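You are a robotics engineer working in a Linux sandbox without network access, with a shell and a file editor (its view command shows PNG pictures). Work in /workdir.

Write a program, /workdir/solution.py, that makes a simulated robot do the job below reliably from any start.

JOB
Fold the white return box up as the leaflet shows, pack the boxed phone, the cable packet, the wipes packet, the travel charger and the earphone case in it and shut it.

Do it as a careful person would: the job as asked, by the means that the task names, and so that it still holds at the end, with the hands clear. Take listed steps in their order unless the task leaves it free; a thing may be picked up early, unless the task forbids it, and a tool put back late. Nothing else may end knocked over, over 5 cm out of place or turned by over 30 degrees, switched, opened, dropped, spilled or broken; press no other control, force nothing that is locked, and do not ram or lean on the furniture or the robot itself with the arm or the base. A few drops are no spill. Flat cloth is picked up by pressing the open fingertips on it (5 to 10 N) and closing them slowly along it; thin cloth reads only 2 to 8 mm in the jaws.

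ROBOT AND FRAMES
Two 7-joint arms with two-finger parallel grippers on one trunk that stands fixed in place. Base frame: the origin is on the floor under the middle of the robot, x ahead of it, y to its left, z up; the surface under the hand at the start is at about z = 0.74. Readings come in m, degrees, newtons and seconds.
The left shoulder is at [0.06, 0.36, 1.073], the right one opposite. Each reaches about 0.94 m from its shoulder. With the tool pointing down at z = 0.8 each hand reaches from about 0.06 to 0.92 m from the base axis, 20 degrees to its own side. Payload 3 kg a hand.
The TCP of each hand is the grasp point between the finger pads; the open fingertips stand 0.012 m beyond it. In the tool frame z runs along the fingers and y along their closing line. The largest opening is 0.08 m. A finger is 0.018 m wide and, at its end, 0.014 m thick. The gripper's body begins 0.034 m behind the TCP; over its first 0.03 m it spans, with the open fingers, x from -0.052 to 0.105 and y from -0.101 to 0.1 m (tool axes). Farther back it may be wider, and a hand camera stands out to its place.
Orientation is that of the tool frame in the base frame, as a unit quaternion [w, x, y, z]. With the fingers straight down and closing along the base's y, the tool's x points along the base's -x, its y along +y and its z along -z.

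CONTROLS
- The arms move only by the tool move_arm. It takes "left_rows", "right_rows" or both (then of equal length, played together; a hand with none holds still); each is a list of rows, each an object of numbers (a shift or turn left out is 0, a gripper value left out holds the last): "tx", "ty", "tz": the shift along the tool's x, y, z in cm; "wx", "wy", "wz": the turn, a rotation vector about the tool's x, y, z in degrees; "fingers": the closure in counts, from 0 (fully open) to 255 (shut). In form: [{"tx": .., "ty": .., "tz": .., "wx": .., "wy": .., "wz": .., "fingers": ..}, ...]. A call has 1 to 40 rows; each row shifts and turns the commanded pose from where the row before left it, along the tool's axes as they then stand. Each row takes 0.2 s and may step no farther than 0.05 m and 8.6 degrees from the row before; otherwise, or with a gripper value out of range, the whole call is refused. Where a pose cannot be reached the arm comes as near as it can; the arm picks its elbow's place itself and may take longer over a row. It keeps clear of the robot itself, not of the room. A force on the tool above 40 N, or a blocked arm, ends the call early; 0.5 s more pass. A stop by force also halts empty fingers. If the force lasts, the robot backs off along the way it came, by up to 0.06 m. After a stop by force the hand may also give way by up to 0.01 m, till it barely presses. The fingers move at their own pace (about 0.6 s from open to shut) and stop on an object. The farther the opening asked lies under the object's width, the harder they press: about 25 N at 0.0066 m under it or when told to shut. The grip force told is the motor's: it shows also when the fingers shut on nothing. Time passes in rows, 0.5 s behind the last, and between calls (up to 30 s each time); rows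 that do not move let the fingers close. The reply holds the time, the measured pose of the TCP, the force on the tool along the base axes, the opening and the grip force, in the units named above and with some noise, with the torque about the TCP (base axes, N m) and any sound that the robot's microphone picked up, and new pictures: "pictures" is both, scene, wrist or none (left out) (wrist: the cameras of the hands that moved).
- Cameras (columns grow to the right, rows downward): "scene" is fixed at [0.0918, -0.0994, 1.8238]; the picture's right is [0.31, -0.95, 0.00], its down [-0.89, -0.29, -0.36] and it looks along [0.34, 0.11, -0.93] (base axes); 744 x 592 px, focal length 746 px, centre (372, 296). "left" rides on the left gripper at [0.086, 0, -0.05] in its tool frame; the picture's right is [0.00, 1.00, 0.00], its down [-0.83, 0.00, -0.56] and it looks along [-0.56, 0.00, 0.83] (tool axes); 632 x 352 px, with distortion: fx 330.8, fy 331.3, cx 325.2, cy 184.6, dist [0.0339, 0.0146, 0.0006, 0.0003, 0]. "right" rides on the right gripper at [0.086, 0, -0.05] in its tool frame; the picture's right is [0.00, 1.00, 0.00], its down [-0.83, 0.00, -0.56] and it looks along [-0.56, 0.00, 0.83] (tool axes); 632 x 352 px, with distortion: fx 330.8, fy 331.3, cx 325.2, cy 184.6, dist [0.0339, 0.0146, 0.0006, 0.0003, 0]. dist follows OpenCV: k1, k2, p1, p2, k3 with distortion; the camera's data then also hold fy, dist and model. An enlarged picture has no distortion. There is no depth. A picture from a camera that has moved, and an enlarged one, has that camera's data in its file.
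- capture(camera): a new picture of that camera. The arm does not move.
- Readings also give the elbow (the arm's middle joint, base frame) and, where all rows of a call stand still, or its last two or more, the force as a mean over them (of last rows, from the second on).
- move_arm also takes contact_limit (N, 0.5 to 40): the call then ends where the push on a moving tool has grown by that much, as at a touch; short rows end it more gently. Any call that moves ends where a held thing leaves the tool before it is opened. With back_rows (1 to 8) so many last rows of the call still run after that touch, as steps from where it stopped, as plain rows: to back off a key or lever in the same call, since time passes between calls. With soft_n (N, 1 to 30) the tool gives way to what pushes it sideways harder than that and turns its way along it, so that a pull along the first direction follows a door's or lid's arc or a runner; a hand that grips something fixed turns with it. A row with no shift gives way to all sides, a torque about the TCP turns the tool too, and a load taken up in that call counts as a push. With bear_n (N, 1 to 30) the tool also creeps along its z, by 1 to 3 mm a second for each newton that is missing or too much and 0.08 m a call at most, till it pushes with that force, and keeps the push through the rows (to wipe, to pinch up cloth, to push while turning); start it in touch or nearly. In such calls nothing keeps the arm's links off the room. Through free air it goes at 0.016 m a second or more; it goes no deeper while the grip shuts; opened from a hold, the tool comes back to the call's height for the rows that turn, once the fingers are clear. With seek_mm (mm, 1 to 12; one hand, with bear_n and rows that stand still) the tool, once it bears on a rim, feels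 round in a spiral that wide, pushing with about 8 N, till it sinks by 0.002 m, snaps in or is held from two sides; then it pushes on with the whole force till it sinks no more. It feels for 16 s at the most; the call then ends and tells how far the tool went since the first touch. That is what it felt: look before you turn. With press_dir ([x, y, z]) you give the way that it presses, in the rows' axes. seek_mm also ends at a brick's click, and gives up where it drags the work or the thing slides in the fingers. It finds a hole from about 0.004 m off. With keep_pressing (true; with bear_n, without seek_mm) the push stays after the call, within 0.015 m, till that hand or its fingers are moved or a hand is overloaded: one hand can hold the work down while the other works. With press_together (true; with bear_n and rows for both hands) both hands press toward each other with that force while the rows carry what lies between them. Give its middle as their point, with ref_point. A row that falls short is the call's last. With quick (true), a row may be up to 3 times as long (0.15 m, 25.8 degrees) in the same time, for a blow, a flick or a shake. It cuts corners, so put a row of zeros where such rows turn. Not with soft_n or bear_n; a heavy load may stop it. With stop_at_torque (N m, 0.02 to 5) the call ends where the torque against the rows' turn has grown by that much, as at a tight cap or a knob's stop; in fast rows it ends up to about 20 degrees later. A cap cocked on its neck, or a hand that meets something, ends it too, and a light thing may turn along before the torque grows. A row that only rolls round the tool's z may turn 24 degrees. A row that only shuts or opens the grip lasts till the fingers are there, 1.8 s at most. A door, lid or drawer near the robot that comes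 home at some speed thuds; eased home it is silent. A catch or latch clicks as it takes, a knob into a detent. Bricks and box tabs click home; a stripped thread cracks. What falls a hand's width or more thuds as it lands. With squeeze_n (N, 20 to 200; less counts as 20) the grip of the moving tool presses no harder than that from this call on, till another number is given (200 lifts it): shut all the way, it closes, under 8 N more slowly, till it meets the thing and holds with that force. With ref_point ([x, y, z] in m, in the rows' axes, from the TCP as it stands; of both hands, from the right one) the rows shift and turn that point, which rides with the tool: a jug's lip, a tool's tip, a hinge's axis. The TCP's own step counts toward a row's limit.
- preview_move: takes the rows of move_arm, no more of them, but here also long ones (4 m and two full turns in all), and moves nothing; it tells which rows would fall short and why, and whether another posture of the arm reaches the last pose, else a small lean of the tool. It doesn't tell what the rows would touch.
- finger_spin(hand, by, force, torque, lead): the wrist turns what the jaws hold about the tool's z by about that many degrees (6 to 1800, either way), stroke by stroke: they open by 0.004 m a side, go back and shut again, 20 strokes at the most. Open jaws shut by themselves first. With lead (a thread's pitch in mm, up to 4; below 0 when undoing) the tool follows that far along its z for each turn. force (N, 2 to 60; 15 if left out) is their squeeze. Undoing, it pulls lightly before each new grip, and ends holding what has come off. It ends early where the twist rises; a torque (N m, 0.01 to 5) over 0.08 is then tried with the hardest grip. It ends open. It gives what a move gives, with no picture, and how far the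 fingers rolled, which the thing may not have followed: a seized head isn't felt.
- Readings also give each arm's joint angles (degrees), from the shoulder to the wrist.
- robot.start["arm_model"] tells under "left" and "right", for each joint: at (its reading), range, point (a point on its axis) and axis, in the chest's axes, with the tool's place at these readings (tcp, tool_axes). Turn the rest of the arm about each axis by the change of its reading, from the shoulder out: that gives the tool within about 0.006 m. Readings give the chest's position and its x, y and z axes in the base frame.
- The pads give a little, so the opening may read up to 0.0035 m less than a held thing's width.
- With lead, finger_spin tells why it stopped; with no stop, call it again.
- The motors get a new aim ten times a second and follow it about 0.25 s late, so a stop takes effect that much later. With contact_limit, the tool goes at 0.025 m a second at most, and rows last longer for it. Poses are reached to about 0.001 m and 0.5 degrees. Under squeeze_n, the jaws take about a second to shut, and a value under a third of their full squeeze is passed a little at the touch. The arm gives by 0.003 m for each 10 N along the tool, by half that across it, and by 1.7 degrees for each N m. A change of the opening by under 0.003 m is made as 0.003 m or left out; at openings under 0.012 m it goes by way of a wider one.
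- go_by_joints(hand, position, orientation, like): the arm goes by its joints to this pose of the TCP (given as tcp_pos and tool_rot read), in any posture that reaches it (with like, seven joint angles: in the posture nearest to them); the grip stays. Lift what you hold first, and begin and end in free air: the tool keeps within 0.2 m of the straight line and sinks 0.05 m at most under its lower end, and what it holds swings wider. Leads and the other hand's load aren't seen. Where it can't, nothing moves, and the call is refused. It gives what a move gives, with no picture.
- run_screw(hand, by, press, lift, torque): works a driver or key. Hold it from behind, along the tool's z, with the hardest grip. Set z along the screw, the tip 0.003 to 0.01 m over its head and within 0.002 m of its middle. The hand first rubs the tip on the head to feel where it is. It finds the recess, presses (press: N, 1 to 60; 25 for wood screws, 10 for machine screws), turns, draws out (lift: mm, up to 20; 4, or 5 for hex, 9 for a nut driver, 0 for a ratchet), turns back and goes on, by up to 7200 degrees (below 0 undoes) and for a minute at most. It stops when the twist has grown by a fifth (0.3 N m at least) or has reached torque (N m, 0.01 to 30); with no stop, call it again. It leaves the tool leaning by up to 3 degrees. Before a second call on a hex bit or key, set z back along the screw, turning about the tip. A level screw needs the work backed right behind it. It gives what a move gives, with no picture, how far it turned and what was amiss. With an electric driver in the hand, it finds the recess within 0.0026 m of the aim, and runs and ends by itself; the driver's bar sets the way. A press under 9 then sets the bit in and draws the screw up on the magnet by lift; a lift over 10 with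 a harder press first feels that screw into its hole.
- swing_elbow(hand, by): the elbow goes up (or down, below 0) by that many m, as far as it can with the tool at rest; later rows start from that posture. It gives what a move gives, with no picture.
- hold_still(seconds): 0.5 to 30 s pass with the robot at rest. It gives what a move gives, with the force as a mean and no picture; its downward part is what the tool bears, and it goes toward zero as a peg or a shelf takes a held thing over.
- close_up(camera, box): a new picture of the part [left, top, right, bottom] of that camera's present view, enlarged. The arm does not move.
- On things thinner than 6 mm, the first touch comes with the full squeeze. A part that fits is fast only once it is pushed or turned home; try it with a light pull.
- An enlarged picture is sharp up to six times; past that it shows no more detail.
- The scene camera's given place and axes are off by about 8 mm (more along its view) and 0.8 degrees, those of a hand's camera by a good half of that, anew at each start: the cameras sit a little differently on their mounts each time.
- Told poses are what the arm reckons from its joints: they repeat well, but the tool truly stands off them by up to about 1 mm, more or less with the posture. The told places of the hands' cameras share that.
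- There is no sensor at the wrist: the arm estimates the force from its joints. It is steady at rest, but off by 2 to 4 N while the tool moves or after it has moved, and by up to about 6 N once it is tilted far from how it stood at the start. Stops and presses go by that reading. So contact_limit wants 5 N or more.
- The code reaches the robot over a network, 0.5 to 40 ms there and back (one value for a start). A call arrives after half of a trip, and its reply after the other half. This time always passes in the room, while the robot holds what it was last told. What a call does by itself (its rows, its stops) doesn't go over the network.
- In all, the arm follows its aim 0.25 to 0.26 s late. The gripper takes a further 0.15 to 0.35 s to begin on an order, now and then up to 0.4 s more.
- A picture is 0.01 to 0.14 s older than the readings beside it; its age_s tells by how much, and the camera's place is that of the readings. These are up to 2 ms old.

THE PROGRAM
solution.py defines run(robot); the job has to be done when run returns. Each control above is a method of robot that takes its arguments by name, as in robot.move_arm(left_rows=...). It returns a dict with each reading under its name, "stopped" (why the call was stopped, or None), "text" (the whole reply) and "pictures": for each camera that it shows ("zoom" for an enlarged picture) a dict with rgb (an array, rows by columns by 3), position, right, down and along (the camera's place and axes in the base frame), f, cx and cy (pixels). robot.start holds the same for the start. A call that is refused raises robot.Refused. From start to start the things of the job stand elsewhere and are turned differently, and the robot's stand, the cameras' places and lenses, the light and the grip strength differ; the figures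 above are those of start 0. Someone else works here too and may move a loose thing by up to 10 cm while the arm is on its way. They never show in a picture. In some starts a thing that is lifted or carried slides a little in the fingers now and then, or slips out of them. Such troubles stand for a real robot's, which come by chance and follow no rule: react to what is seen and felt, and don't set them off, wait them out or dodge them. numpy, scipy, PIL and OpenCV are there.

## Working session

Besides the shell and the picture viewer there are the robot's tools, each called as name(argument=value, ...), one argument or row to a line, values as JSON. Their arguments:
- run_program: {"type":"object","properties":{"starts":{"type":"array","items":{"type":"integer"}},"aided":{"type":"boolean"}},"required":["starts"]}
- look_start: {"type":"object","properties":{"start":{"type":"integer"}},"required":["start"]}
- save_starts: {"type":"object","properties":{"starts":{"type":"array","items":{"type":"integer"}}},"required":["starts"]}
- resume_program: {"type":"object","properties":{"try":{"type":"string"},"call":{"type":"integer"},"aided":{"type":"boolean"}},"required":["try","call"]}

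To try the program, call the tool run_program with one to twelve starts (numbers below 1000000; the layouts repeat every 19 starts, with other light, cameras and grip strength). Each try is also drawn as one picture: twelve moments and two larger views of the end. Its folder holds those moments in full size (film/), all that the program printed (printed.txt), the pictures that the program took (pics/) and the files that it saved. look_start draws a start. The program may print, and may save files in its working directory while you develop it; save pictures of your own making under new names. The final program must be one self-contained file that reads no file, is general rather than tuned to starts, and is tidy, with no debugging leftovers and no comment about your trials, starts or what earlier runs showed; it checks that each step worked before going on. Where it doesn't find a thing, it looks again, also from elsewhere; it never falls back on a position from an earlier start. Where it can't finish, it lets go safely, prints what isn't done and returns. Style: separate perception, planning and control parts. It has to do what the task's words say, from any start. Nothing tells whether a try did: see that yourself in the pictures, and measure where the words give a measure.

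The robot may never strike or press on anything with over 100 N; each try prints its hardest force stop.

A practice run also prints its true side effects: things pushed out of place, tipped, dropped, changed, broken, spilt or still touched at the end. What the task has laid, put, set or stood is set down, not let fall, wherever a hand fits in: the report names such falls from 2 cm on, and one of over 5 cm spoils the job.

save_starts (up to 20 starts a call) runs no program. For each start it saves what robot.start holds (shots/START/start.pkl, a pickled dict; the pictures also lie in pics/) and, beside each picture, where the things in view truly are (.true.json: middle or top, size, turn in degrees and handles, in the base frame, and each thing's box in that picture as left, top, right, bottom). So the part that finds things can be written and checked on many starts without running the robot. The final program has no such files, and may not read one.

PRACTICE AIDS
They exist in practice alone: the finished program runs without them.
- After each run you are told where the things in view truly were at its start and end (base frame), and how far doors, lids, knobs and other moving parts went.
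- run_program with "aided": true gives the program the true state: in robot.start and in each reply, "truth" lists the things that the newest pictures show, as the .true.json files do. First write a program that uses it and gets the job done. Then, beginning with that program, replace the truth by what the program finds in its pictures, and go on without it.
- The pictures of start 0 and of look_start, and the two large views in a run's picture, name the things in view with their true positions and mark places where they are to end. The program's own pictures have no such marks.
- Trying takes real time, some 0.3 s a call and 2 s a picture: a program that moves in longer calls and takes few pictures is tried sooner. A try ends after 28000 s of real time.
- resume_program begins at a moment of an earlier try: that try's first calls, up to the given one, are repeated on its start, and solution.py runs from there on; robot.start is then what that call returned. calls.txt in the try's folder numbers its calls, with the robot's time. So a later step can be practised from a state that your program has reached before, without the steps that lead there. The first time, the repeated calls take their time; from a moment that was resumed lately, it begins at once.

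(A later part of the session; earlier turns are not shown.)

run_program(
  starts=[2,3,6,7,9,13,16,17],
  aided=true,
)

```text
start 2: the program ran to its end; ended at 845 s after 583 calls; force stops 2, the hardest at 40 N; side effects: none; picture: runs/053_start2/film.png
truly, at the start (base frame, m): white return box middle [0.573, -0.007, 0.741], turned 4.0 degrees; boxed phone middle [0.816, 0.343, 0.748], turned -33.0 degrees; white return box inside top [0.572, -0.005, 0.743], turned 4.0 degrees; cable packet middle [0.505, 0.399, 0.75], turned 13.0 degrees; wipes packet middle [0.612, -0.268, 0.749], turned -14.0 degrees; travel charger middle [0.509, -0.461, 0.751], turned 161.0 degrees; earphone case middle [0.779, -0.36, 0.751], turned -122.0 degrees; white return box right lid wing middle [0.674, 0.216, 0.741], turned to 0.0 degrees (shut 90.0, open 0.0); white return box lid middle [0.558, 0.204, 0.741], turned to 0.0 degrees (shut 90.0, open 0.0); white return box right back ear middle [0.693, 0.11, 0.741], turned to 0.0 degrees (shut 90.0, open 0.0); white return box lid flap middle [0.551, 0.302, 0.741], turned to 0.0 degrees (shut 90.0, open 0.0); white return box back wall middle [0.565, 0.101, 0.741], turned to -0.0 degrees (shut 90.0, open 0.0); white return box inner wall middle [0.584, -0.174, 0.741], turned to -0.0 degrees (shut 90.0, open 0.0); white return box wall top middle [0.582, -0.145, 0.741], turned to -0.0 degrees (shut 90.0, open 0.0); white return box left lid wing middle [0.44, 0.199, 0.741], turned to 0.0 degrees (shut 90.0, open 0.0); white return box front wall middle [0.58, -0.115, 0.741], turned to -0.0 degrees (shut 90.0, open 0.0)
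truly, at the end (base frame, m): white return box middle [0.578, -0.04, 0.741], turned 1.0 degrees; boxed phone middle [0.555, 0.003, 0.751], turned -179.0 degrees; white return box inside top [0.578, -0.038, 0.743], turned 1.0 degrees; cable packet middle [0.627, -0.064, 0.753], turned -179.0 degrees; wipes packet middle [0.559, -0.073, 0.752], turned 91.0 degrees; travel charger middle [0.643, -0.015, 0.754], turned -89.0 degrees; earphone case middle [0.51, -0.056, 0.754], turned -89.0 degrees; white return box wall top middle [0.58, -0.119, 0.795], turned to 86.5 degrees (shut 90.0, open 0.0); white return box left front ear middle [0.508, -0.12, 0.768], turned to 89.6 degrees (shut 90.0, open 0.0)
truly, parts that move: white return box right lid wing turns from 90 (shut) to 0 (open) degrees: 0 at the start, 0 to 148.1 on the way, 88.1 at the end; white return box lid turns from 90 (shut) to 0 (open) degrees: 0 at the start, -0.1 to 93.9 on the way, 93.9 at the end; white return box right back ear turns from 90 (shut) to 0 (open) degrees: 0 at the start, -27.5 to 153 on the way, 90 at the end; white return box lid flap turns from 90 (shut) to 0 (open) degrees: 0 at the start, 0 to 103.1 on the way, 86 at the end; white return box back wall turns from 90 (shut) to 0 (open) degrees: -0 at the start, -0.5 to 90.5 on the way, 88.5 at the end; white return box inner wall turns from 90 (shut) to 0 (open) degrees: -0 at the start, -0 to 125.3 on the way, 92.8 at the end; white return box wall top turns from 90 (shut) to 0 (open) degrees: -0 at the start, -0.4 to 87 on the way, 86.5 at the end; white return box left lid wing turns from 90 (shut) to 0 (open) degrees: 0 at the start, 0 to 149.8 on the way, 88.1 at the end
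Trouble folding the side: the right hand stopped: stopped in row 6 (left hand): the force on the tool passed its limit at 40 N (the readings are from after the stop); the commanded pose is now the measured one.
Trouble folding the side: the right hand stopped: stopped in row 4 (left hand): the force on the tool passed its limit at 40 N (the readings are from after the stop); the commanded pose is now the measured one.
The box is folded, packed and shut.

start 3: the program ran to its end; ended at 521 s after 375 calls; force stops 5, the hardest at 52 N; side effects: none; picture: runs/053_start3/film.png
truly, at the start (base frame, m): white return box middle [0.659, 0.028, 0.741], turned -175.0 degrees; boxed phone middle [0.47, 0.34, 0.748], turned 66.0 degrees; white return box inside top [0.659, 0.027, 0.743], turned -175.0 degrees; cable packet middle [0.443, 0.12, 0.75], turned 137.0 degrees; wipes packet middle [0.667, -0.501, 0.749], turned 50.0 degrees; travel charger middle [0.496, -0.298, 0.751], turned -125.0 degrees; earphone case middle [0.484, -0.466, 0.751], turned -98.0 degrees; white return box wall top middle [0.647, 0.166, 0.741], turned to -0.0 degrees (shut 90.0, open 0.0); white return box inner wall middle [0.645, 0.195, 0.741], turned to -0.0 degrees (shut 90.0, open 0.0); white return box front wall middle [0.65, 0.136, 0.741], turned to -0.0 degrees (shut 90.0, open 0.0); white return box right front ear middle [0.522, 0.125, 0.741], turned to -0.0 degrees (shut 90.0, open 0.0); white return box left front ear middle [0.777, 0.146, 0.741], turned to -0.0 degrees (shut 90.0, open 0.0); white return box right side middle [0.531, 0.018, 0.741], turned to 0.0 degrees (shut 90.0, open 0.0); white return box left side middle [0.786, 0.039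, 0.741], turned to 0.0 degrees (shut 90.0, open 0.0); white return box right lid wing middle [0.559, -0.195, 0.741], turned to 0.0 degrees (shut 90.0, open 0.0); white return box back wall middle [0.668, -0.079, 0.741], turned to -0.0 degrees (shut 90.0, open 0.0)
truly, at the end (base frame, m): white return box middle [0.579, 0.034, 0.742], turned 179.0 degrees; boxed phone middle [0.47, 0.34, 0.748], turned 66.0 degrees; white return box inside top [0.579, 0.033, 0.743], turned 179.0 degrees; cable packet middle [0.597, 0.312, 0.75], turned 137.0 degrees; wipes packet middle [0.667, -0.501, 0.749], turned 50.0 degrees; travel charger middle [0.461, -0.361, 0.751], turned -120.0 degrees; earphone case middle [0.484, -0.466, 0.751], turned -98.0 degrees; white return box inner wall middle [0.579, 0.134, 0.796], turned to 69.7 degrees (shut 90.0, open 0.0); white return box wall top middle [0.58, 0.156, 0.78], turned to 39.2 degrees (shut 90.0, open 0.0); white return box lid flap middle [0.576, -0.276, 0.742], turned to 0.0 degrees (shut 90.0, open 0.0); white return box right lid wing middle [0.459, -0.179, 0.742], turned to 0.3 degrees (shut 90.0, open 0.0); white return box right front ear middle [0.507, 0.113, 0.769], turned to 90.3 degrees (shut 90.0, open 0.0)
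truly, parts that move: white return box wall top turns from 90 (shut) to 0 (open) degrees: -0 at the start, -1.8 to 69 on the way, 39.2 at the end; white return box inner wall turns from 90 (shut) to 0 (open) degrees: -0 at the start, -0 to 123.6 on the way, 69.7 at the end; white return box front wall turns from 90 (shut) to 0 (open) degrees: -0 at the start, -0 to 90.6 on the way, 41.4 at the end; white return box right front ear turns from 90 (shut) to 0 (open) degrees: -0 at the start, -45 to 153.3 on the way, 90.3 at the end; white return box left front ear turns from 90 (shut) to 0 (open) degrees: -0 at the start, -27.8 to 153.5 on the way, 90.4 at the end; white return box right side turns from 90 (shut) to 0 (open) degrees: 0 at the start, 0 to 152.9 on the way, 88.7 at the end; white return box left side turns from 90 (shut) to 0 (open) degrees: 0 at the start, 0 to 148.3 on the way, 86.4 at the end; white return box right lid wing turns from 90 (shut) to 0 (open) degrees: 0 at the start, 0 to 0.3 on the way, 0.3 at the end
Trouble folding the side: the left hand stopped: stopped in row 4 (right hand): the force on the tool passed its limit at 40 N (the readings are from after the stop); the commanded pose is now the measured one.
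Trouble folding the front: the left hand stopped: stopped in row 23 (left hand): the force on the tool passed its limit at 45 N (the readings are from after the stop); the commanded pose is now the measured one.
Trouble folding the front: the left hand stopped: stopped in row 23 (left hand): the force on the tool passed its limit at 52 N (the readings are from after the stop); the commanded pose is now the measured one.
Trouble folding the front: the left hand stopped: stopped in row 24 (left hand): the force on the tool passed its limit at 42 N (the readings are from after the stop); the commanded pose is now the measured one.
Trouble folding the front: the left hand stopped: stopped in row 24 (left hand): the force on the tool passed its limit at 46 N (the readings are from after the stop); the commanded pose is now the measured one.
Stopped: no success in folding the front. Not done: roll the front wall over and lock it; fold the back ears in; raise the back wall and the lid; fold the lid's wings and flap; pack the wipes packet; pack the earphone case; pack the travel charger; pack the cable packet; pack the boxed phone; shut the box.

start 6: the program ran to its end; ended at 847 s after 561 calls; force stops 3, the hardest at 70 N; side effects: none; picture: runs/053_start6/film.png
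truly, at the start (base frame, m): white return box middle [0.575, -0.014, 0.741], turned -168.0 degrees; boxed phone middle [0.653, 0.319, 0.748], turned -126.0 degrees; white return box inside top [0.575, -0.016, 0.743], turned -168.0 degrees; wipes packet middle [0.649, -0.449, 0.749], turned 53.0 degrees; travel charger middle [0.478, -0.405, 0.751], turned -48.0 degrees; earphone case middle [0.782, -0.454, 0.751], turned 167.0 degrees; white return box wall top middle [0.546, 0.121, 0.741], turned to -0.0 degrees (shut 90.0, open 0.0); white return box inner wall middle [0.539, 0.15, 0.741], turned to -0.0 degrees (shut 90.0, open 0.0); white return box right lid wing middle [0.506, -0.249, 0.741], turned to 0.0 degrees (shut 90.0, open 0.0); white return box front wall middle [0.552, 0.092, 0.741], turned to -0.0 degrees (shut 90.0, open 0.0); white return box left front ear middle [0.677, 0.118, 0.741], turned to -0.0 degrees (shut 90.0, open 0.0); white return box lid middle [0.62, -0.22, 0.741], turned to 0.0 degrees (shut 90.0, open 0.0); white return box lid flap middle [0.641, -0.317, 0.741], turned to 0.0 degrees (shut 90.0, open 0.0); white return box right back ear middle [0.473, -0.146, 0.741], turned to 0.0 degrees (shut 90.0, open 0.0); white return box left side middle [0.7, 0.013, 0.741], turned to 0.0 degrees (shut 90.0, open 0.0); white return box back wall middle [0.598, -0.12, 0.741], turned to -0.0 degrees (shut 90.0, open 0.0)
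truly, at the end (base frame, m): white return box middle [0.579, 0.045, 0.741], turned -180.0 degrees; boxed phone middle [0.602, 0.0, 0.751], turned 0.0 degrees; white return box inside top [0.579, 0.043, 0.743], turned -180.0 degrees; cable packet middle [0.53, 0.069, 0.753], turned 0.0 degrees; wipes packet middle [0.599, 0.081, 0.752], turned -90.0 degrees; travel charger middle [0.504, 0.022, 0.754], turned 91.0 degrees; earphone case middle [0.646, 0.06, 0.754], turned -90.0 degrees; white return box lid flap middle [0.58, -0.102, 0.932], turned to 59.2 degrees (shut 90.0, open 0.0); white return box right lid wing middle [0.482, -0.082, 0.85], turned to 87.1 degrees (shut 90.0, open 0.0); white return box lid middle [0.58, -0.101, 0.842], turned to 47.2 degrees (shut 90.0, open 0.0); white return box wall top middle [0.578, 0.124, 0.795], turned to 87.5 degrees (shut 90.0, open 0.0)
truly, parts that move: white return box wall top turns from 90 (shut) to 0 (open) degrees: -0 at the start, -1.4 to 87.5 on the way, 87.5 at the end; white return box inner wall turns from 90 (shut) to 0 (open) degrees: -0 at the start, -0 to 124.2 on the way, 91.7 at the end; white return box right lid wing turns from 90 (shut) to 0 (open) degrees: 0 at the start, 0 to 148.8 on the way, 87.1 at the end; white return box front wall turns from 90 (shut) to 0 (open) degrees: -0 at the start, -0.1 to 90.5 on the way, 89.5 at the end; white return box left front ear turns from 90 (shut) to 0 (open) degrees: -0 at the start, -26 to 154.3 on the way, 89.6 at the end; white return box lid turns from 90 (shut) to 0 (open) degrees: 0 at the start, -0.1 to 90.3 on the way, 47.2 at the end; white return box lid flap turns from 90 (shut) to 0 (open) degrees: 0 at the start, 0 to 103.4 on the way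, 59.2 at the end; white return box right back ear turns from 90 (shut) to 0 (open) degrees: 0 at the start, -40 to 154.5 on the way, 91 at the end
Trouble shutting the lid: the right hand stopped: stopped in row 6 (right hand): the force on the tool passed its limit at 40 N (the readings are from after the stop); the commanded pose is now the measured one.
Trouble shutting the lid: the right hand stopped: stopped in row 15 (right hand): the force on the tool passed its limit at 49 N (the readings are from after the stop); the commanded pose is now the measured one.
Trouble shutting the lid: the right hand stopped: stopped in row 11 (right hand): the force on the tool passed its limit at 70 N (the readings are from after the stop); the commanded pose is now the measured one.
Stopped: no success in shutting the lid. Not done: shut the box.

start 7: the program ran to its end; ended at 496 s after 348 calls; force stops 4, the hardest at 56 N; side effects: none; picture: runs/053_start7/film.png
truly, at the start (base frame, m): white return box middle [0.617, -0.097, 0.741], turned 163.0 degrees; boxed phone middle [0.515, 0.273, 0.748], turned -48.0 degrees; white return box inside top [0.617, -0.099, 0.743], turned 163.0 degrees; cable packet middle [0.71, 0.261, 0.75], turned 173.0 degrees; wipes packet middle [0.556, -0.524, 0.749], turned 81.0 degrees; travel charger middle [0.454, -0.46, 0.751], turned 85.0 degrees; earphone case middle [0.453, -0.599, 0.751], turned -152.0 degrees; white return box right front ear middle [0.526, 0.043, 0.741], turned to -0.0 degrees (shut 90.0, open 0.0); white return box right side middle [0.494, -0.06, 0.741], turned to 0.0 degrees (shut 90.0, open 0.0); white return box lid flap middle [0.527, -0.393, 0.741], turned to 0.0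 degrees (shut 90.0, open 0.0); white return box lid middle [0.555, -0.299, 0.741], turned to 0.0 degrees (shut 90.0, open 0.0); white return box right lid wing middle [0.442, -0.268, 0.741], turned to 0.0 degrees (shut 90.0, open 0.0); white return box front wall middle [0.649, 0.006, 0.741], turned to -0.0 degrees (shut 90.0, open 0.0); white return box wall top middle [0.657, 0.035, 0.741], turned to -0.0 degrees (shut 90.0, open 0.0); white return box inner wall middle [0.666, 0.063, 0.741], turned to -0.0 degrees (shut 90.0, open 0.0); white return box left lid wing middle [0.667, -0.337, 0.741], turned to 0.0 degrees (shut 90.0, open 0.0)
truly, at the end (base frame, m): white return box middle [0.582, 0.033, 0.742], turned -179.0 degrees; boxed phone middle [0.495, 0.304, 0.748], turned 0.0 degrees; white return box inside top [0.582, 0.031, 0.743], turned -179.0 degrees; cable packet middle [0.659, 0.303, 0.75], turned 174.0 degrees; wipes packet middle [0.556, -0.524, 0.749], turned 81.0 degrees; travel charger middle [0.454, -0.46, 0.751], turned 85.0 degrees; earphone case middle [0.453, -0.599, 0.751], turned -152.0 degrees; white return box inner wall middle [0.58, 0.133, 0.796], turned to 70.6 degrees (shut 90.0, open 0.0); white return box wall top middle [0.579, 0.155, 0.78], turned to 38.9 degrees (shut 90.0, open 0.0); white return box right lid wing middle [0.468, -0.184, 0.742], turned to 0.3 degrees (shut 90.0, open 0.0); white return box lid flap middle [0.588, -0.277, 0.742], turned to 0.1 degrees (shut 90.0, open 0.0); white return box right front ear middle [0.507, 0.109, 0.769], turned to 91.0 degrees (shut 90.0, open 0.0)
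truly, parts that move: white return box right front ear turns from 90 (shut) to 0 (open) degrees: -0 at the start, -38.5 to 154.1 on the way, 91 at the end; white return box right side turns from 90 (shut) to 0 (open) degrees: 0 at the start, 0 to 151.1 on the way, 87.9 at the end; white return box lid flap turns from 90 (shut) to 0 (open) degrees: 0 at the start, 0 to 0.1 on the way, 0.1 at the end; white return box lid turns from 90 (shut) to 0 (open) degrees: 0 at the start, -0.1 to 0.7 on the way, 0 at the end; white return box right lid wing turns from 90 (shut) to 0 (open) degrees: 0 at the start, 0 to 0.3 on the way, 0.3 at the end; white return box front wall turns from 90 (shut) to 0 (open) degrees: -0 at the start, -0 to 90.6 on the way, 41 at the end; white return box wall top turns from 90 (shut) to 0 (open) degrees: -0 at the start, -0.4 to 68.7 on the way, 38.9 at the end; white return box inner wall turns from 90 (shut) to 0 (open) degrees: -0 at the start, -0 to 124.8 on the way, 70.6 at the end
Trouble folding the front: the left hand stopped: stopped in row 23 (left hand): the force on the tool passed its limit at 49 N (the readings are from after the stop); the commanded pose is now the measured one.
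Trouble folding the front: the left hand stopped: stopped in row 23 (left hand): the force on the tool passed its limit at 53 N (the readings are from after the stop); the commanded pose is now the measured one.
Trouble folding the front: the left hand stopped: stopped in row 23 (left hand): the force on the tool passed its limit at 56 N (the readings are from after the stop); the commanded pose is now the measured one.
Trouble folding the front: the left hand stopped: stopped in row 23 (left hand): the force on the tool passed its limit at 41 N (the readings are from after the stop); the commanded pose is now the measured one.
Stopped: no success in folding the front. Not done: roll the front wall over and lock it; fold the back ears in; raise the back wall and the lid; fold the lid's wings and flap; pack the wipes packet; pack the earphone case; pack the travel charger; pack the cable packet; pack the boxed phone; shut the box.

start 9: the program ran to its end; ended at 938 s after 613 calls; force stops 0; side effects: none; picture: runs/053_start9/film.png
truly, at the start (base frame, m): white return box middle [0.499, -0.012, 0.741], turned -157.0 degrees; boxed phone middle [0.463, 0.325, 0.748], turned 149.0 degrees; white return box inside top [0.5, -0.013, 0.743], turned -157.0 degrees; cable packet middle [0.72, 0.129, 0.75], turned 174.0 degrees; wipes packet middle [0.488, -0.516, 0.749], turned 110.0 degrees; travel charger middle [0.364, -0.34, 0.751], turned 20.0 degrees; earphone case middle [0.656, -0.532, 0.751], turned 131.0 degrees; white return box left side middle [0.617, 0.038, 0.741], turned to 0.0 degrees (shut 90.0, open 0.0); white return box left back ear middle [0.659, -0.061, 0.741], turned to 0.0 degrees (shut 90.0, open 0.0); white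 return box left front ear middle [0.576, 0.137, 0.741], turned to -0.0 degrees (shut 90.0, open 0.0); white return box back wall middle [0.541, -0.111, 0.741], turned to -0.0 degrees (shut 90.0, open 0.0); white return box front wall middle [0.457, 0.088, 0.741], turned to -0.0 degrees (shut 90.0, open 0.0); white return box wall top middle [0.446, 0.116, 0.741], turned to -0.0 degrees (shut 90.0, open 0.0); white return box inner wall middle [0.434, 0.143, 0.741], turned to -0.0 degrees (shut 90.0, open 0.0); white return box left lid wing middle [0.691, -0.164, 0.741], turned to 0.0 degrees (shut 90.0, open 0.0); leaflet middle [0.853, -0.151, 0.873], turned -87.0 degrees
truly, at the end (base frame, m): white return box wall top middle [0.513, 0.114, 0.795], turned to 85.8 degrees (shut 90.0, open 0.0); white return box front wall middle [0.513, 0.117, 0.768], turned to 89.5 degrees (shut 90.0, open 0.0); white return box inner wall middle [0.513, 0.11, 0.769], turned to 93.4 degrees (shut 90.0, open 0.0)
truly, parts that move: white return box left side turns from 90 (shut) to 0 (open) degrees: 0 at the start, 0 to 148.4 on the way, 89.5 at the end; white return box left back ear turns from 90 (shut) to 0 (open) degrees: 0 at the start, -28.3 to 154 on the way, 89.6 at the end; white return box left front ear turns from 90 (shut) to 0 (open) degrees: -0 at the start, -28 to 154.4 on the way, 89.6 at the end; white return box back wall turns from 90 (shut) to 0 (open) degrees: -0 at the start, -1.4 to 90.5 on the way, 89.9 at the end; white return box front wall turns from 90 (shut) to 0 (open) degrees: -0 at the start, -0 to 90.5 on the way, 89.5 at the end; white return box wall top turns from 90 (shut) to 0 (open) degrees: -0 at the start, -0.1 to 86.5 on the way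, 85.8 at the end; white return box inner wall turns from 90 (shut) to 0 (open) degrees: -0 at the start, -0 to 125.4 on the way, 93.4 at the end; white return box left lid wing turns from 90 (shut) to 0 (open) degrees: 0 at the start, 0 to 146.5 on the way, 88 at the end
Trouble packing the travel charger: the right hand stopped: stopped in row 25 (right hand): the held thing left the tool; the commanded pose is now the measured one.
The box is folded, packed and shut.

start 13: the program ran to its end; ended at 518 s after 373 calls; force stops 6, the hardest at 60 N; side effects: rb box inner is still touched; rb box lid is still touched; picture: runs/053_start13/film.png
truly, at the start (base frame, m): white return box middle [0.556, -0.044, 0.741], turned 166.0 degrees; boxed phone middle [0.477, 0.338, 0.748], turned -108.0 degrees; white return box inside top [0.555, -0.046, 0.743], turned 166.0 degrees; cable packet middle [0.643, 0.203, 0.75], turned -168.0 degrees; wipes packet middle [0.748, -0.413, 0.749], turned -164.0 degrees; travel charger middle [0.643, -0.407, 0.751], turned 39.0 degrees; earphone case middle [0.49, -0.513, 0.751], turned -164.0 degrees; white return box lid middle [0.504, -0.249, 0.741], turned to 0.0 degrees (shut 90.0, open 0.0); white return box right lid wing middle [0.389, -0.223, 0.741], turned to 0.0 degrees (shut 90.0, open 0.0); white return box lid flap middle [0.479, -0.344, 0.741], turned to 0.0 degrees (shut 90.0, open 0.0); white return box back wall middle [0.529, -0.149, 0.741], turned to -0.0 degrees (shut 90.0, open 0.0); white return box right front ear middle [0.458, 0.092, 0.741], turned to -0.0 degrees (shut 90.0, open 0.0); white return box right back ear middle [0.405, -0.117, 0.741], turned to 0.0 degrees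 (shut 90.0, open 0.0); white return box left lid wing middle [0.617, -0.281, 0.741], turned to 0.0 degrees (shut 90.0, open 0.0); white return box right side middle [0.431, -0.013, 0.741], turned to 0.0 degrees (shut 90.0, open 0.0); white return box front wall middle [0.582, 0.061, 0.741], turned to -0.0 degrees (shut 90.0, open 0.0)
truly, at the end (base frame, m): white return box middle [0.525, 0.033, 0.742], turned 178.0 degrees; boxed phone middle [0.469, 0.414, 0.748], turned -109.0 degrees; white return box inside top [0.525, 0.031, 0.743], turned 178.0 degrees; cable packet middle [0.65, 0.303, 0.75], turned -167.0 degrees; wipes packet middle [0.748, -0.413, 0.749], turned -164.0 degrees; travel charger middle [0.643, -0.407, 0.751], turned 39.0 degrees; white return box inner wall middle [0.528, 0.128, 0.791], turned to 76.8 degrees (shut 90.0, open 0.0); white return box lid middle [0.518, -0.178, 0.741], turned to 0.3 degrees (shut 90.0, open 0.0); white return box front wall middle [0.529, 0.134, 0.76], turned to 43.2 degrees (shut 90.0, open 0.0); white return box wall top middle [0.529, 0.153, 0.781], turned to 46.8 degrees (shut 90.0, open 0.0); white return box back wall middle [0.521, -0.075, 0.742], turned to -0.4 degrees (shut 90.0, open 0.0); white return box left front ear middle [0.601, 0.106, 0.769], turned to 94.7 degrees (shut 90.0, open 0.0); white return box right front ear middle [0.456, 0.113, 0.768], turned to 91.3 degrees (shut 90.0, open 0.0); white return box left back ear middle [0.629, -0.078, 0.768], turned to -10.2 degrees (shut 90.0, open 0.0); white return box right back ear middle [0.411, -0.069, 0.768], turned to -16.6 degrees (shut 90.0, open 0.0); white return box left lid wing middle [0.635, -0.186, 0.742], turned to 0.6 degrees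 (shut 90.0, open 0.0)
truly, parts that move: white return box lid turns from 90 (shut) to 0 (open) degrees: 0 at the start, -0.1 to 0.8 on the way, 0.3 at the end; white return box right lid wing turns from 90 (shut) to 0 (open) degrees: 0 at the start, 0 to 0.5 on the way, 0.4 at the end; white return box lid flap turns from 90 (shut) to 0 (open) degrees: 0 at the start, 0 to 0 on the way, 0 at the end; white return box back wall turns from 90 (shut) to 0 (open) degrees: -0 at the start, -1 to 0.1 on the way, -0.4 at the end; white return box right front ear turns from 90 (shut) to 0 (open) degrees: -0 at the start, -41.6 to 153.5 on the way, 91.3 at the end; white return box right back ear turns from 90 (shut) to 0 (open) degrees: 0 at the start, -41.9 to 0.1 on the way, -16.6 at the end; white return box left lid wing turns from 90 (shut) to 0 (open) degrees: 0 at the start, 0 to 0.7 on the way, 0.6 at the end; white return box right side turns from 90 (shut) to 0 (open) degrees: 0 at the start, 0 to 151.9 on the way, 89.6 at the end
Trouble folding the side: the left hand stopped: stopped in row 7 (right hand): the force on the tool passed its limit at 40 N (the readings are from after the stop); the commanded pose is now the measured one.
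Trouble folding the side: the left hand stopped: stopped in row 12 (left hand): the force on the tool passed its limit at 41 N (the readings are from after the stop); the commanded pose is now the measured one.
Trouble folding the front: the left hand stopped: stopped in row 23 (left hand): the force on the tool passed its limit at 46 N (the readings are from after the stop); the commanded pose is now the measured one.
Trouble folding the front: the left hand stopped: stopped in row 23 (left hand): the force on the tool passed its limit at 44 N (the readings are from after the stop); the commanded pose is now the measured one.
Trouble folding the front: the left hand stopped: stopped in row 24 (left hand): the force on the tool passed its limit at 43 N (the readings are from after the stop); the commanded pose is now the measured one.
Trouble folding the front: the left hand stopped: stopped in row 24 (left hand): the force on the tool passed its limit at 60 N (the readings are from after the stop); the commanded pose is now the measured one.

start 16: the program ran to its end; ended at 887 s after 603 calls; force stops 3, the hardest at 54 N; side effects: none; picture: runs/053_start16/film.png
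truly, at the start (base frame, m): white return box middle [0.658, -0.026, 0.741], turned 167.0 degrees; boxed phone middle [0.445, 0.119, 0.748], turned 94.0 degrees; white return box inside top [0.657, -0.027, 0.743], turned 167.0 degrees; cable packet middle [0.62, 0.255, 0.75], turned 154.0 degrees; wipes packet middle [0.641, -0.467, 0.749], turned -170.0 degrees; travel charger middle [0.514, -0.437, 0.751], turned 24.0 degrees; earphone case middle [0.461, -0.335, 0.751], turned 76.0 degrees; white return box lid flap middle [0.59, -0.328, 0.741], turned to 0.0 degrees (shut 90.0, open 0.0); white return box right lid wing middle [0.496, -0.209, 0.741], turned to 0.0 degrees (shut 90.0, open 0.0); white return box lid middle [0.611, -0.232, 0.741], turned to 0.0 degrees (shut 90.0, open 0.0); white return box right back ear middle [0.509, -0.103, 0.741], turned to 0.0 degrees (shut 90.0, open 0.0); white return box left lid wing middle [0.725, -0.261, 0.741], turned to 0.0 degrees (shut 90.0, open 0.0); white return box right side middle [0.533, 0.002, 0.741], turned to 0.0 degrees (shut 90.0, open 0.0); white return box back wall middle [0.634, -0.131, 0.741], turned to -0.0 degrees (shut 90.0, open 0.0); white return box right front ear middle [0.556, 0.107, 0.741], turned to -0.0 degrees (shut 90.0, open 0.0); white return box left back ear middle [0.759, -0.159, 0.741], turned to 0.0 degrees (shut 90.0, open 0.0)
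truly, at the end (base frame, m): white return box middle [0.581, 0.033, 0.741], turned 179.0 degrees; boxed phone middle [0.603, -0.01, 0.751], turned 179.0 degrees; white return box inside top [0.581, 0.032, 0.743], turned 179.0 degrees; cable packet middle [0.535, 0.059, 0.753], turned 179.0 degrees; wipes packet middle [0.602, 0.07, 0.752], turned 89.0 degrees; travel charger middle [0.51, 0.012, 0.754], turned -91.0 degrees; earphone case middle [0.649, 0.048, 0.754], turned -90.0 degrees; white return box lid flap middle [0.579, -0.209, 0.876], turned to 57.2 degrees (shut 90.0, open 0.0); white return box right lid wing middle [0.482, -0.144, 0.82], turned to 88.7 degrees (shut 90.0, open 0.0); white return box lid middle [0.58, -0.157, 0.803], turned to 33.2 degrees (shut 90.0, open 0.0); white return box wall top middle [0.582, 0.112, 0.795], turned to 86.1 degrees (shut 90.0, open 0.0); white return box left lid wing middle [0.678, -0.146, 0.82], turned to 85.8 degrees (shut 90.0, open 0.0)
truly, parts that move: white return box lid flap turns from 90 (shut) to 0 (open) degrees: 0 at the start, -0.1 to 104.6 on the way, 57.2 at the end; white return box right lid wing turns from 90 (shut) to 0 (open) degrees: 0 at the start, 0 to 151.1 on the way, 88.7 at the end; white return box lid turns from 90 (shut) to 0 (open) degrees: 0 at the start, -0.1 to 75.7 on the way, 33.2 at the end; white return box right back ear turns from 90 (shut) to 0 (open) degrees: 0 at the start, -41 to 153.5 on the way, 90.8 at the end; white return box left lid wing turns from 90 (shut) to 0 (open) degrees: 0 at the start, 0 to 146.3 on the way, 85.8 at the end; white return box right side turns from 90 (shut) to 0 (open) degrees: 0 at the start, 0 to 151.7 on the way, 89.3 at the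 end; white return box back wall turns from 90 (shut) to 0 (open) degrees: -0 at the start, -1.2 to 19 on the way, 1.2 at the end; white return box right front ear turns from 90 (shut) to 0 (open) degrees: -0 at the start, -40.7 to 153.8 on the way, 89.6 at the end
Trouble folding the side: the left hand stopped: stopped in row 4 (right hand): the force on the tool passed its limit at 40 N (the readings are from after the stop); the commanded pose is now the measured one.
Trouble shutting the lid: the right hand stopped: stopped in row 7 (right hand): the force on the tool passed its limit at 54 N (the readings are from after the stop); the commanded pose is now the measured one.
Trouble shutting the lid: the right hand stopped: stopped in row 7 (right hand): the force on the tool passed its limit at 48 N (the readings are from after the stop); the commanded pose is now the measured one.
The box is folded, packed and shut.

start 17: the program ran to its end; ended at 825 s after 572 calls; force stops 2, the hardest at 41 N; side effects: none; picture: runs/053_start17/film.png
truly, at the start (base frame, m): white return box middle [0.542, 0.0, 0.741], turned -176.0 degrees; boxed phone middle [0.682, 0.251, 0.748], turned 8.0 degrees; white return box inside top [0.542, -0.002, 0.743], turned -176.0 degrees; cable packet middle [0.617, 0.43, 0.75], turned 65.0 degrees; wipes packet middle [0.829, -0.428, 0.749], turned 16.0 degrees; travel charger middle [0.55, -0.402, 0.751], turned 107.0 degrees; earphone case middle [0.468, -0.418, 0.751], turned -103.0 degrees; white return box left front ear middle [0.662, 0.116, 0.741], turned to -0.0 degrees (shut 90.0, open 0.0); white return box lid flap middle [0.562, -0.309, 0.741], turned to 0.0 degrees (shut 90.0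, open 0.0); white return box lid middle [0.556, -0.211, 0.741], turned to 0.0 degrees (shut 90.0, open 0.0); white return box right lid wing middle [0.439, -0.222, 0.741], turned to 0.0 degrees (shut 90.0, open 0.0); white return box wall top middle [0.532, 0.138, 0.741], turned to -0.0 degrees (shut 90.0, open 0.0); white return box left side middle [0.669, 0.009, 0.741], turned to 0.0 degrees (shut 90.0, open 0.0); white return box inner wall middle [0.53, 0.167, 0.741], turned to -0.0 degrees (shut 90.0, open 0.0); white return box front wall middle [0.534, 0.108, 0.741], turned to -0.0 degrees (shut 90.0, open 0.0); white return box left lid wing middle [0.673, -0.206, 0.741], turned to 0.0 degrees (shut 90.0, open 0.0)
truly, at the end (base frame, m): white return box middle [0.525, 0.04, 0.741], turned -180.0 degrees; boxed phone middle [0.546, -0.001, 0.751], turned -180.0 degrees; white return box inside top [0.525, 0.038, 0.743], turned -180.0 degrees; cable packet middle [0.474, 0.063, 0.753], turned 180.0 degrees; wipes packet middle [0.545, 0.077, 0.752], turned -90.0 degrees; travel charger middle [0.451, 0.017, 0.754], turned -90.0 degrees; earphone case middle [0.593, 0.055, 0.754], turned 90.0 degrees; white return box lid flap middle [0.526, -0.155, 0.927], turned to 11.1 degrees (shut 90.0, open 0.0); white return box right lid wing middle [0.428, -0.103, 0.846], turned to 87.7 degrees (shut 90.0, open 0.0); white return box lid middle [0.526, -0.12, 0.835], turned to 40.5 degrees (shut 90.0, open 0.0); white return box left lid wing middle [0.624, -0.102, 0.846], turned to 86.6 degrees (shut 90.0, open 0.0); white return box wall top middle [0.525, 0.118, 0.795], turned to 87.7 degrees (shut 90.0, open 0.0); white return box front wall middle [0.525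, 0.121, 0.768], turned to 89.5 degrees (shut 90.0, open 0.0); white return box inner wall middle [0.525, 0.114, 0.769], turned to 91.5 degrees (shut 90.0, open 0.0)
truly, parts that move: white return box left front ear turns from 90 (shut) to 0 (open) degrees: -0 at the start, -27.8 to 156.8 on the way, 89.6 at the end; white return box lid flap turns from 90 (shut) to 0 (open) degrees: 0 at the start, -6 to 104 on the way, 11.1 at the end; white return box lid turns from 90 (shut) to 0 (open) degrees: 0 at the start, -0.2 to 81.5 on the way, 40.5 at the end; white return box right lid wing turns from 90 (shut) to 0 (open) degrees: 0 at the start, 0 to 149.7 on the way, 87.7 at the end; white return box wall top turns from 90 (shut) to 0 (open) degrees: -0 at the start, -1.4 to 87.9 on the way, 87.7 at the end; white return box left side turns from 90 (shut) to 0 (open) degrees: 0 at the start, 0 to 148.3 on the way, 89.1 at the end; white return box inner wall turns from 90 (shut) to 0 (open) degrees: -0 at the start, -0 to 125.8 on the way, 91.5 at the end; white return box front wall turns from 90 (shut) to 0 (open) degrees: -0 at the start, -0 to 90.5 on the way, 89.5 at the end
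Trouble shutting the lid: the right hand stopped: stopped in row 10 (right hand): the force on the tool passed its limit at 41 N (the readings are from after the stop); the commanded pose is now the measured one.
Trouble shutting the lid: the right hand stopped: stopped in row 10 (right hand): the force on the tool passed its limit at 40 N (the readings are from after the stop); the commanded pose is now the measured one.
The box is folded, packed and shut.
```

```bash
cd /workdir
cat dev/lg.sh dev/mv.sh; cd dev; ./lg.sh 053 'lock|roll|raise the front|front_wall' 150 | head -120
```

```text
#!/bin/bash
# lg.sh RUN [grep-pattern]
cd /workdir/runs; sed 's/stopped in row/row/; s/(the readings.*//; s/; the commanded.*//; s/the force on the tool passed its limit at//; s/ cpu [0-3]$//' $1/log.txt | grep -v PRINT | grep -E "${2:-.}" | cut -c1-${3:-170}
#!/bin/bash
# mv.sh RUN FROM TO [q]
cd /workdir/runs; awk -v a=$2 -v b=$3 '$1>=a && $1<=b' $1/moves.txt | grep -v capture | sed -E 's/ (move_arm|hold_still|go_by_joints) ([a-z_<>]*>)?/ /; s/stopped in row/row/; s/\(the readings.*//; s/; the commanded.*//; s/the force on the tool passed its limit at//; s/ +$//' | if [ -z "$4" ]; then sed 's/ q\[[^]]*\]//g'; else cat; fised: can't read 053/log.txt: No such file or directory
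```

```bash
cd /workdir/dev; ./lg.sh 053_start3 . 150 | sed -n 1,70p; for s in 2 6 7 9 13 16 17; do echo "-- $s"; ./lg.sh 053_start$s . 150 | sed -n '/== raise the front/,/== fold the back/p' | head -9; done
```

```text
0 t0 == find the box
7 t6 room [0.386 -0.582 0.530] [0.858 0.014 2.000] box [0.659 0.031 184.697]
7 t6 == set up the cameras
37 t47 calibrated err[0.3 -1.9] -0.2 work [0.572 0.035 180.000]
37 t47 == find the things
43 t50 == lay the flat box between the hands
49 t59 sight move_thing travel charger err[-0.6 -0.9] -0.0 whole 1.00 true in box [189.4 313.1 11.0] 50.2
53 t64 put travel charger right [0.50 -0.30 54.98] -> [0.46 -0.36 60.07] lean 0
59 t70 sight put travel charger err[-0.4 -0.9] 0.8 whole 1.00 true in box [229.5 372.9 11.0] 55.2
65 t79 sight move_thing cable packet err[-0.3 1.5] -0.4 whole 1.00 true in box [207.2 -107.9 10.0] -47.8
69 t84 put cable packet left [0.44 0.12 136.65] -> [0.60 0.31 136.78] lean 0
75 t92 sight put cable packet err[-0.8 1.4] -0.3 whole 1.00 true in box [37.7 -286.3 10.0] -47.8
83 t103 look place_blank moved 0 err[0.1 -2.1] -0.2 
97 t121 look inspect moved 2 err[0.5 -1.9] 0.2 
97 t121 == fold the sides up
113 t137 ! fold_sides>lift row 4 (right hand):  40 N 
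121 t144 look hold moved 2 err[-0.4 -2.1] -0.2 *side+ 0/1
138 t165 look lift moved 2 err[0.5 -2.0] 0.4 *side+ 16/18
146 t178 look lift moved 1 err[0.0 -1.7] -0.3 *side- 9/10
166 t206 look bend moved 1 err[0.3 -1.3] -0.3 *side- 86/86 ear-+ -15/-11
174 t224 look bend moved 0 err[-0.1 -1.3] -0.3 *side+ 88/88 ear-+ -15/-11
174 t224 == fold the front ears in
191 t257 look fold_ears moved 0 err[-0.3 -1.7] -0.3 ear-+ -15/-10 *ear+- 89/90
203 t280 look fold_ears moved 0 err[-0.0 -1.8] -0.3 *ear-- 90/90 ear-+ -15/-10
203 t280 == raise the front wall
207 t283 look hold moved 0 err[-0.3 -1.5] -0.3 ear-+ -15/-10
209 t285 look hold moved 0 err[-0.2 -1.5] -0.3 ear-+ -15/-10
215 t291 look hold moved 0 err[-0.2 -1.5] -0.3 ear-+ -15/-10
227 t309 look lift moved 0 err[0.6 -1.5] -0.3 ear-+ -15/-10 *inner 15/13
240 t333 look raise_front_wall moved 1 err[0.2 -1.3] -0.3 ear-+ -15/-10 *inner 28/31 *front 45/45
240 t333 == roll the front wall over and lock it
244 t337 look hold moved 1 err[-0.0 -0.3] -0.3 ear-+ -15/-10
246 t338 look hold moved 1 err[0.1 -1.2] -0.4 ear-+ -15/-10
252 t344 look hold moved 0 err[0.1 -1.4] -0.4 ear-+ -15/-10
286 t399 look lock_front_wall moved 0 err[0.7 -1.5] -0.4 ear-+ -15/-10 *inner 104/70 top 5/39 *front 51/52
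291 t411 ! lock_front_wall row 23 (left hand):  45 N 
301 t422 look hold moved 2 err[0.5 0.2] -0.4 ear-+ -15/-10 *inner 103/70 top 5/39 *front 44/45
303 t424 look hold moved 1 err[0.7 -0.4] -0.4 ear-+ -15/-10 inner 103/70 top 5/39
309 t430 look hold moved 0 err[0.7 -0.6] -0.4 ear-+ -15/-10 inner 103/70 top 5/39
314 t442 ! lock_front_wall row 23 (left hand):  52 N 
324 t452 look hold moved 1 err[0.2 0.4] -0.4 ear-+ -15/-10 *inner 98/70 top 5/39 *front 59/42
326 t455 look lock_front_wall>hold>look NOT FOUND
328 t457 look hold moved 0 err[0.0 0.2] -0.4 ear-+ -15/-10 inner 98/70 top 5/39
334 t463 look hold moved 0 err[-0.2 -0.2] -0.4 ear-+ -15/-10 inner 98/70
339 t475 ! lock_front_wall row 24 (left hand):  42 N 
349 t486 look hold moved 1 err[-0.3 -0.1] 0.6 ear-+ -15/-10 *inner 98/70 top 5/39 *front 56/42
351 t488 look lock_front_wall>hold>look NOT FOUND
353 t490 look hold moved 0 err[-0.4 -0.2] 0.6 ear-+ -15/-10 inner 98/70 top 5/39
359 t496 look hold moved 0 err[-0.6 -0.5] 0.6 ear-+ -15/-10 inner 98/70
364 t508 ! lock_front_wall row 24 (left hand):  46 N 
375 t521 end cpu 30 side+ 89 side- 86 front 41 top 39 inner 70 back -0 lid 0 flap 0 wing+ 0 wing- 0 ear++ -18 ear+- 90 ear-+ -10 ear-- 90
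-- 2
209 t276 == raise the front wall
213 t279 look hold moved 0 err[-0.8 1.1] 0.4 ear++ -15/-10
215 t281 look hold moved 0 err[-0.7 1.2] 0.4 ear++ -15/-10
221 t287 look hold moved 0 err[-0.7 1.3] 0.4 ear++ -15/-10
232 t305 look lift moved 0 err[-1.3 1.2] 0.4 ear++ -15/-10 *inner 16/12
245 t329 look raise_front_wall moved 0 err[-1.0 1.5] 0.3 ear++ -15/-10 *inner 25/27 *front 46/46
245 t329 == roll the front wall over and lock it
249 t333 look hold moved 0 err[-0.9 1.8] 0.3 ear++ -15/-10
251 t334 look hold moved 0 err[-0.9 1.8] 0.3 ear++ -15/-10
-- 6
162 t230 == raise the front wall
166 t233 look hold moved 1 err[-0.1 0.9] 0.0 ear-+ -15/-9
168 t235 look hold moved 0 err[-0.4 0.8] 0.1 ear-+ -15/-9
174 t241 look hold moved 0 err[-0.5 0.8] 0.1 ear-+ -15/-9
186 t259 look lift moved 0 err[0.1 0.0] 0.1 ear-+ -15/-9 *inner 15/13
199 t283 look raise_front_wall moved 1 err[-0.6 0.1] 0.2 ear-+ -15/-9 *inner 25/27 *front 45/46
199 t283 == roll the front wall over and lock it
203 t287 look hold moved 1 err[-0.1 0.3] 0.0 ear-+ -15/-9
205 t288 look hold moved 0 err[-0.2 0.0] 0.1 ear-+ -15/-9
-- 7
181 t262 == raise the front wall
185 t265 look hold moved 1 err[0.6 0.9] 0.1 ear-+ -15/-9
187 t266 look hold moved 1 err[0.2 1.6] 0.2 ear-+ -15/-9
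193 t272 look hold moved 0 err[0.1 1.7] 0.2 ear-+ -15/-9
204 t290 look lift moved 0 err[-0.1 0.5] 0.2 ear-+ -15/-9 *inner 15/12
217 t314 look raise_front_wall moved 0 err[0.0 0.9] 0.1 ear-+ -15/-9 *inner 26/28 *front 46/46
217 t314 == roll the front wall over and lock it
221 t318 look hold moved 1 err[-0.1 0.1] 0.1 ear-+ -15/-9
223 t319 look hold moved 1 err[-0.2 0.7] 0.3 ear-+ -15/-9
-- 9
170 t240 == raise the front wall
174 t243 look hold moved 1 err[-0.7 1.0] 0.5 ear-+ -15/-11
176 t245 look hold moved 0 err[-0.6 1.1] 0.5 ear-+ -15/-11
182 t251 look hold moved 0 err[0.5 1.1] 0.4 ear-+ -15/-11
193 t269 look lift moved 0 err[0.2 1.0] 0.5 ear-+ -15/-11 *inner 19/14
206 t294 look raise_front_wall moved 0 err[0.2 1.3] 0.5 ear-+ -15/-11 *inner 24/26 *front 46/46
206 t294 == roll the front wall over and lock it
210 t297 look hold moved 1 err[-0.1 0.6] 0.6 ear-+ -15/-11
212 t299 look hold moved 1 err[0.1 1.1] 0.5 ear-+ -15/-11
-- 13
210 t289 == raise the front wall
214 t291 look hold moved 1 err[0.2 0.5] 0.2 ear-+ -15/-10
216 t293 look hold moved 0 err[0.3 0.3] 0.1 ear-+ -15/-10
222 t299 look hold moved 0 err[0.5 -0.1] 0.1 ear-+ -15/-10
233 t317 look lift moved 0 err[0.3 -0.8] 0.1 ear-+ -15/-10 *inner 15/13
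246 t341 look raise_front_wall moved 0 err[0.0 -0.8] 0.2 ear-+ -15/-10 *inner 24/27 *front 46/46
246 t341 == roll the front wall over and lock it
250 t345 look hold moved 0 err[0.1 -0.5] 0.2 ear-+ -15/-10
252 t346 look hold moved 0 err[0.2 -0.7] 0.2 ear-+ -15/-10
-- 16
217 t309 == raise the front wall
221 t312 look hold moved 0 err[0.8 0.7] 0.7 ear-+ -15/-10
223 t314 look hold moved 0 err[1.0 0.9] 0.6 ear-+ -15/-10
229 t320 look hold moved 0 err[1.1 0.9] 0.6 ear-+ -15/-10
240 t338 look lift moved 0 err[0.7 0.1] 0.6 ear-+ -15/-10 *inner 17/12
253 t363 look raise_front_wall moved 1 err[0.4 0.6] 0.6 ear-+ -15/-10 *inner 26/28 *front 45/46
253 t363 == roll the front wall over and lock it
257 t367 look hold moved 1 err[0.1 0.1] 0.7 ear-+ -15/-10
259 t368 look hold moved 1 err[0.4 0.7] 0.6 ear-+ -15/-10
-- 17
169 t238 == raise the front wall
173 t241 look hold moved 0 err[0.6 0.6] 0.1 ear-+ -15/-10
175 t243 look hold moved 0 err[0.4 0.7] 0.1 ear-+ -15/-10
181 t249 look hold moved 0 err[0.5 0.7] 0.1 ear-+ -15/-10
192 t266 look lift moved 0 err[0.2 0.7] 0.2 ear-+ -15/-10 *inner 14/12
205 t290 look raise_front_wall moved 0 err[1.1 0.9] 0.3 ear-+ -15/-10 *inner 25/27 *front 46/46
205 t290 == roll the front wall over and lock it
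209 t294 look hold moved 0 err[1.0 0.8] 0.1 ear-+ -15/-10
211 t296 look hold moved 0 err[1.0 1.0] 0.3 ear-+ -15/-10
```

```bash
cd /workdir/dev; for s in 2 3 6 7 9 13 16 17; do echo "-- $s"; ./mv.sh 053_start$s 1 700 | grep "lock_front_wall>action\|^[0-9]* t[0-9.]* action" >/dev/null; grep -E "lock_front_wall>action " ../runs/053_start$s/moves.txt | head -14 | sed -E 's/ (move_arm|hold_still) lock_front_wall>action//; s/ q\[[^]]*\]//g; s/ \| .*w[0-9.]+ / /; s/stopped in row/row/; s/\(the readings.*//' | awk 'NR>=2' | cut -c1-100 | uniq -f2 | head -12; done
```

```text
-- 2
-- 3
-- 6
-- 7
-- 9
-- 13
-- 16
-- 17
```

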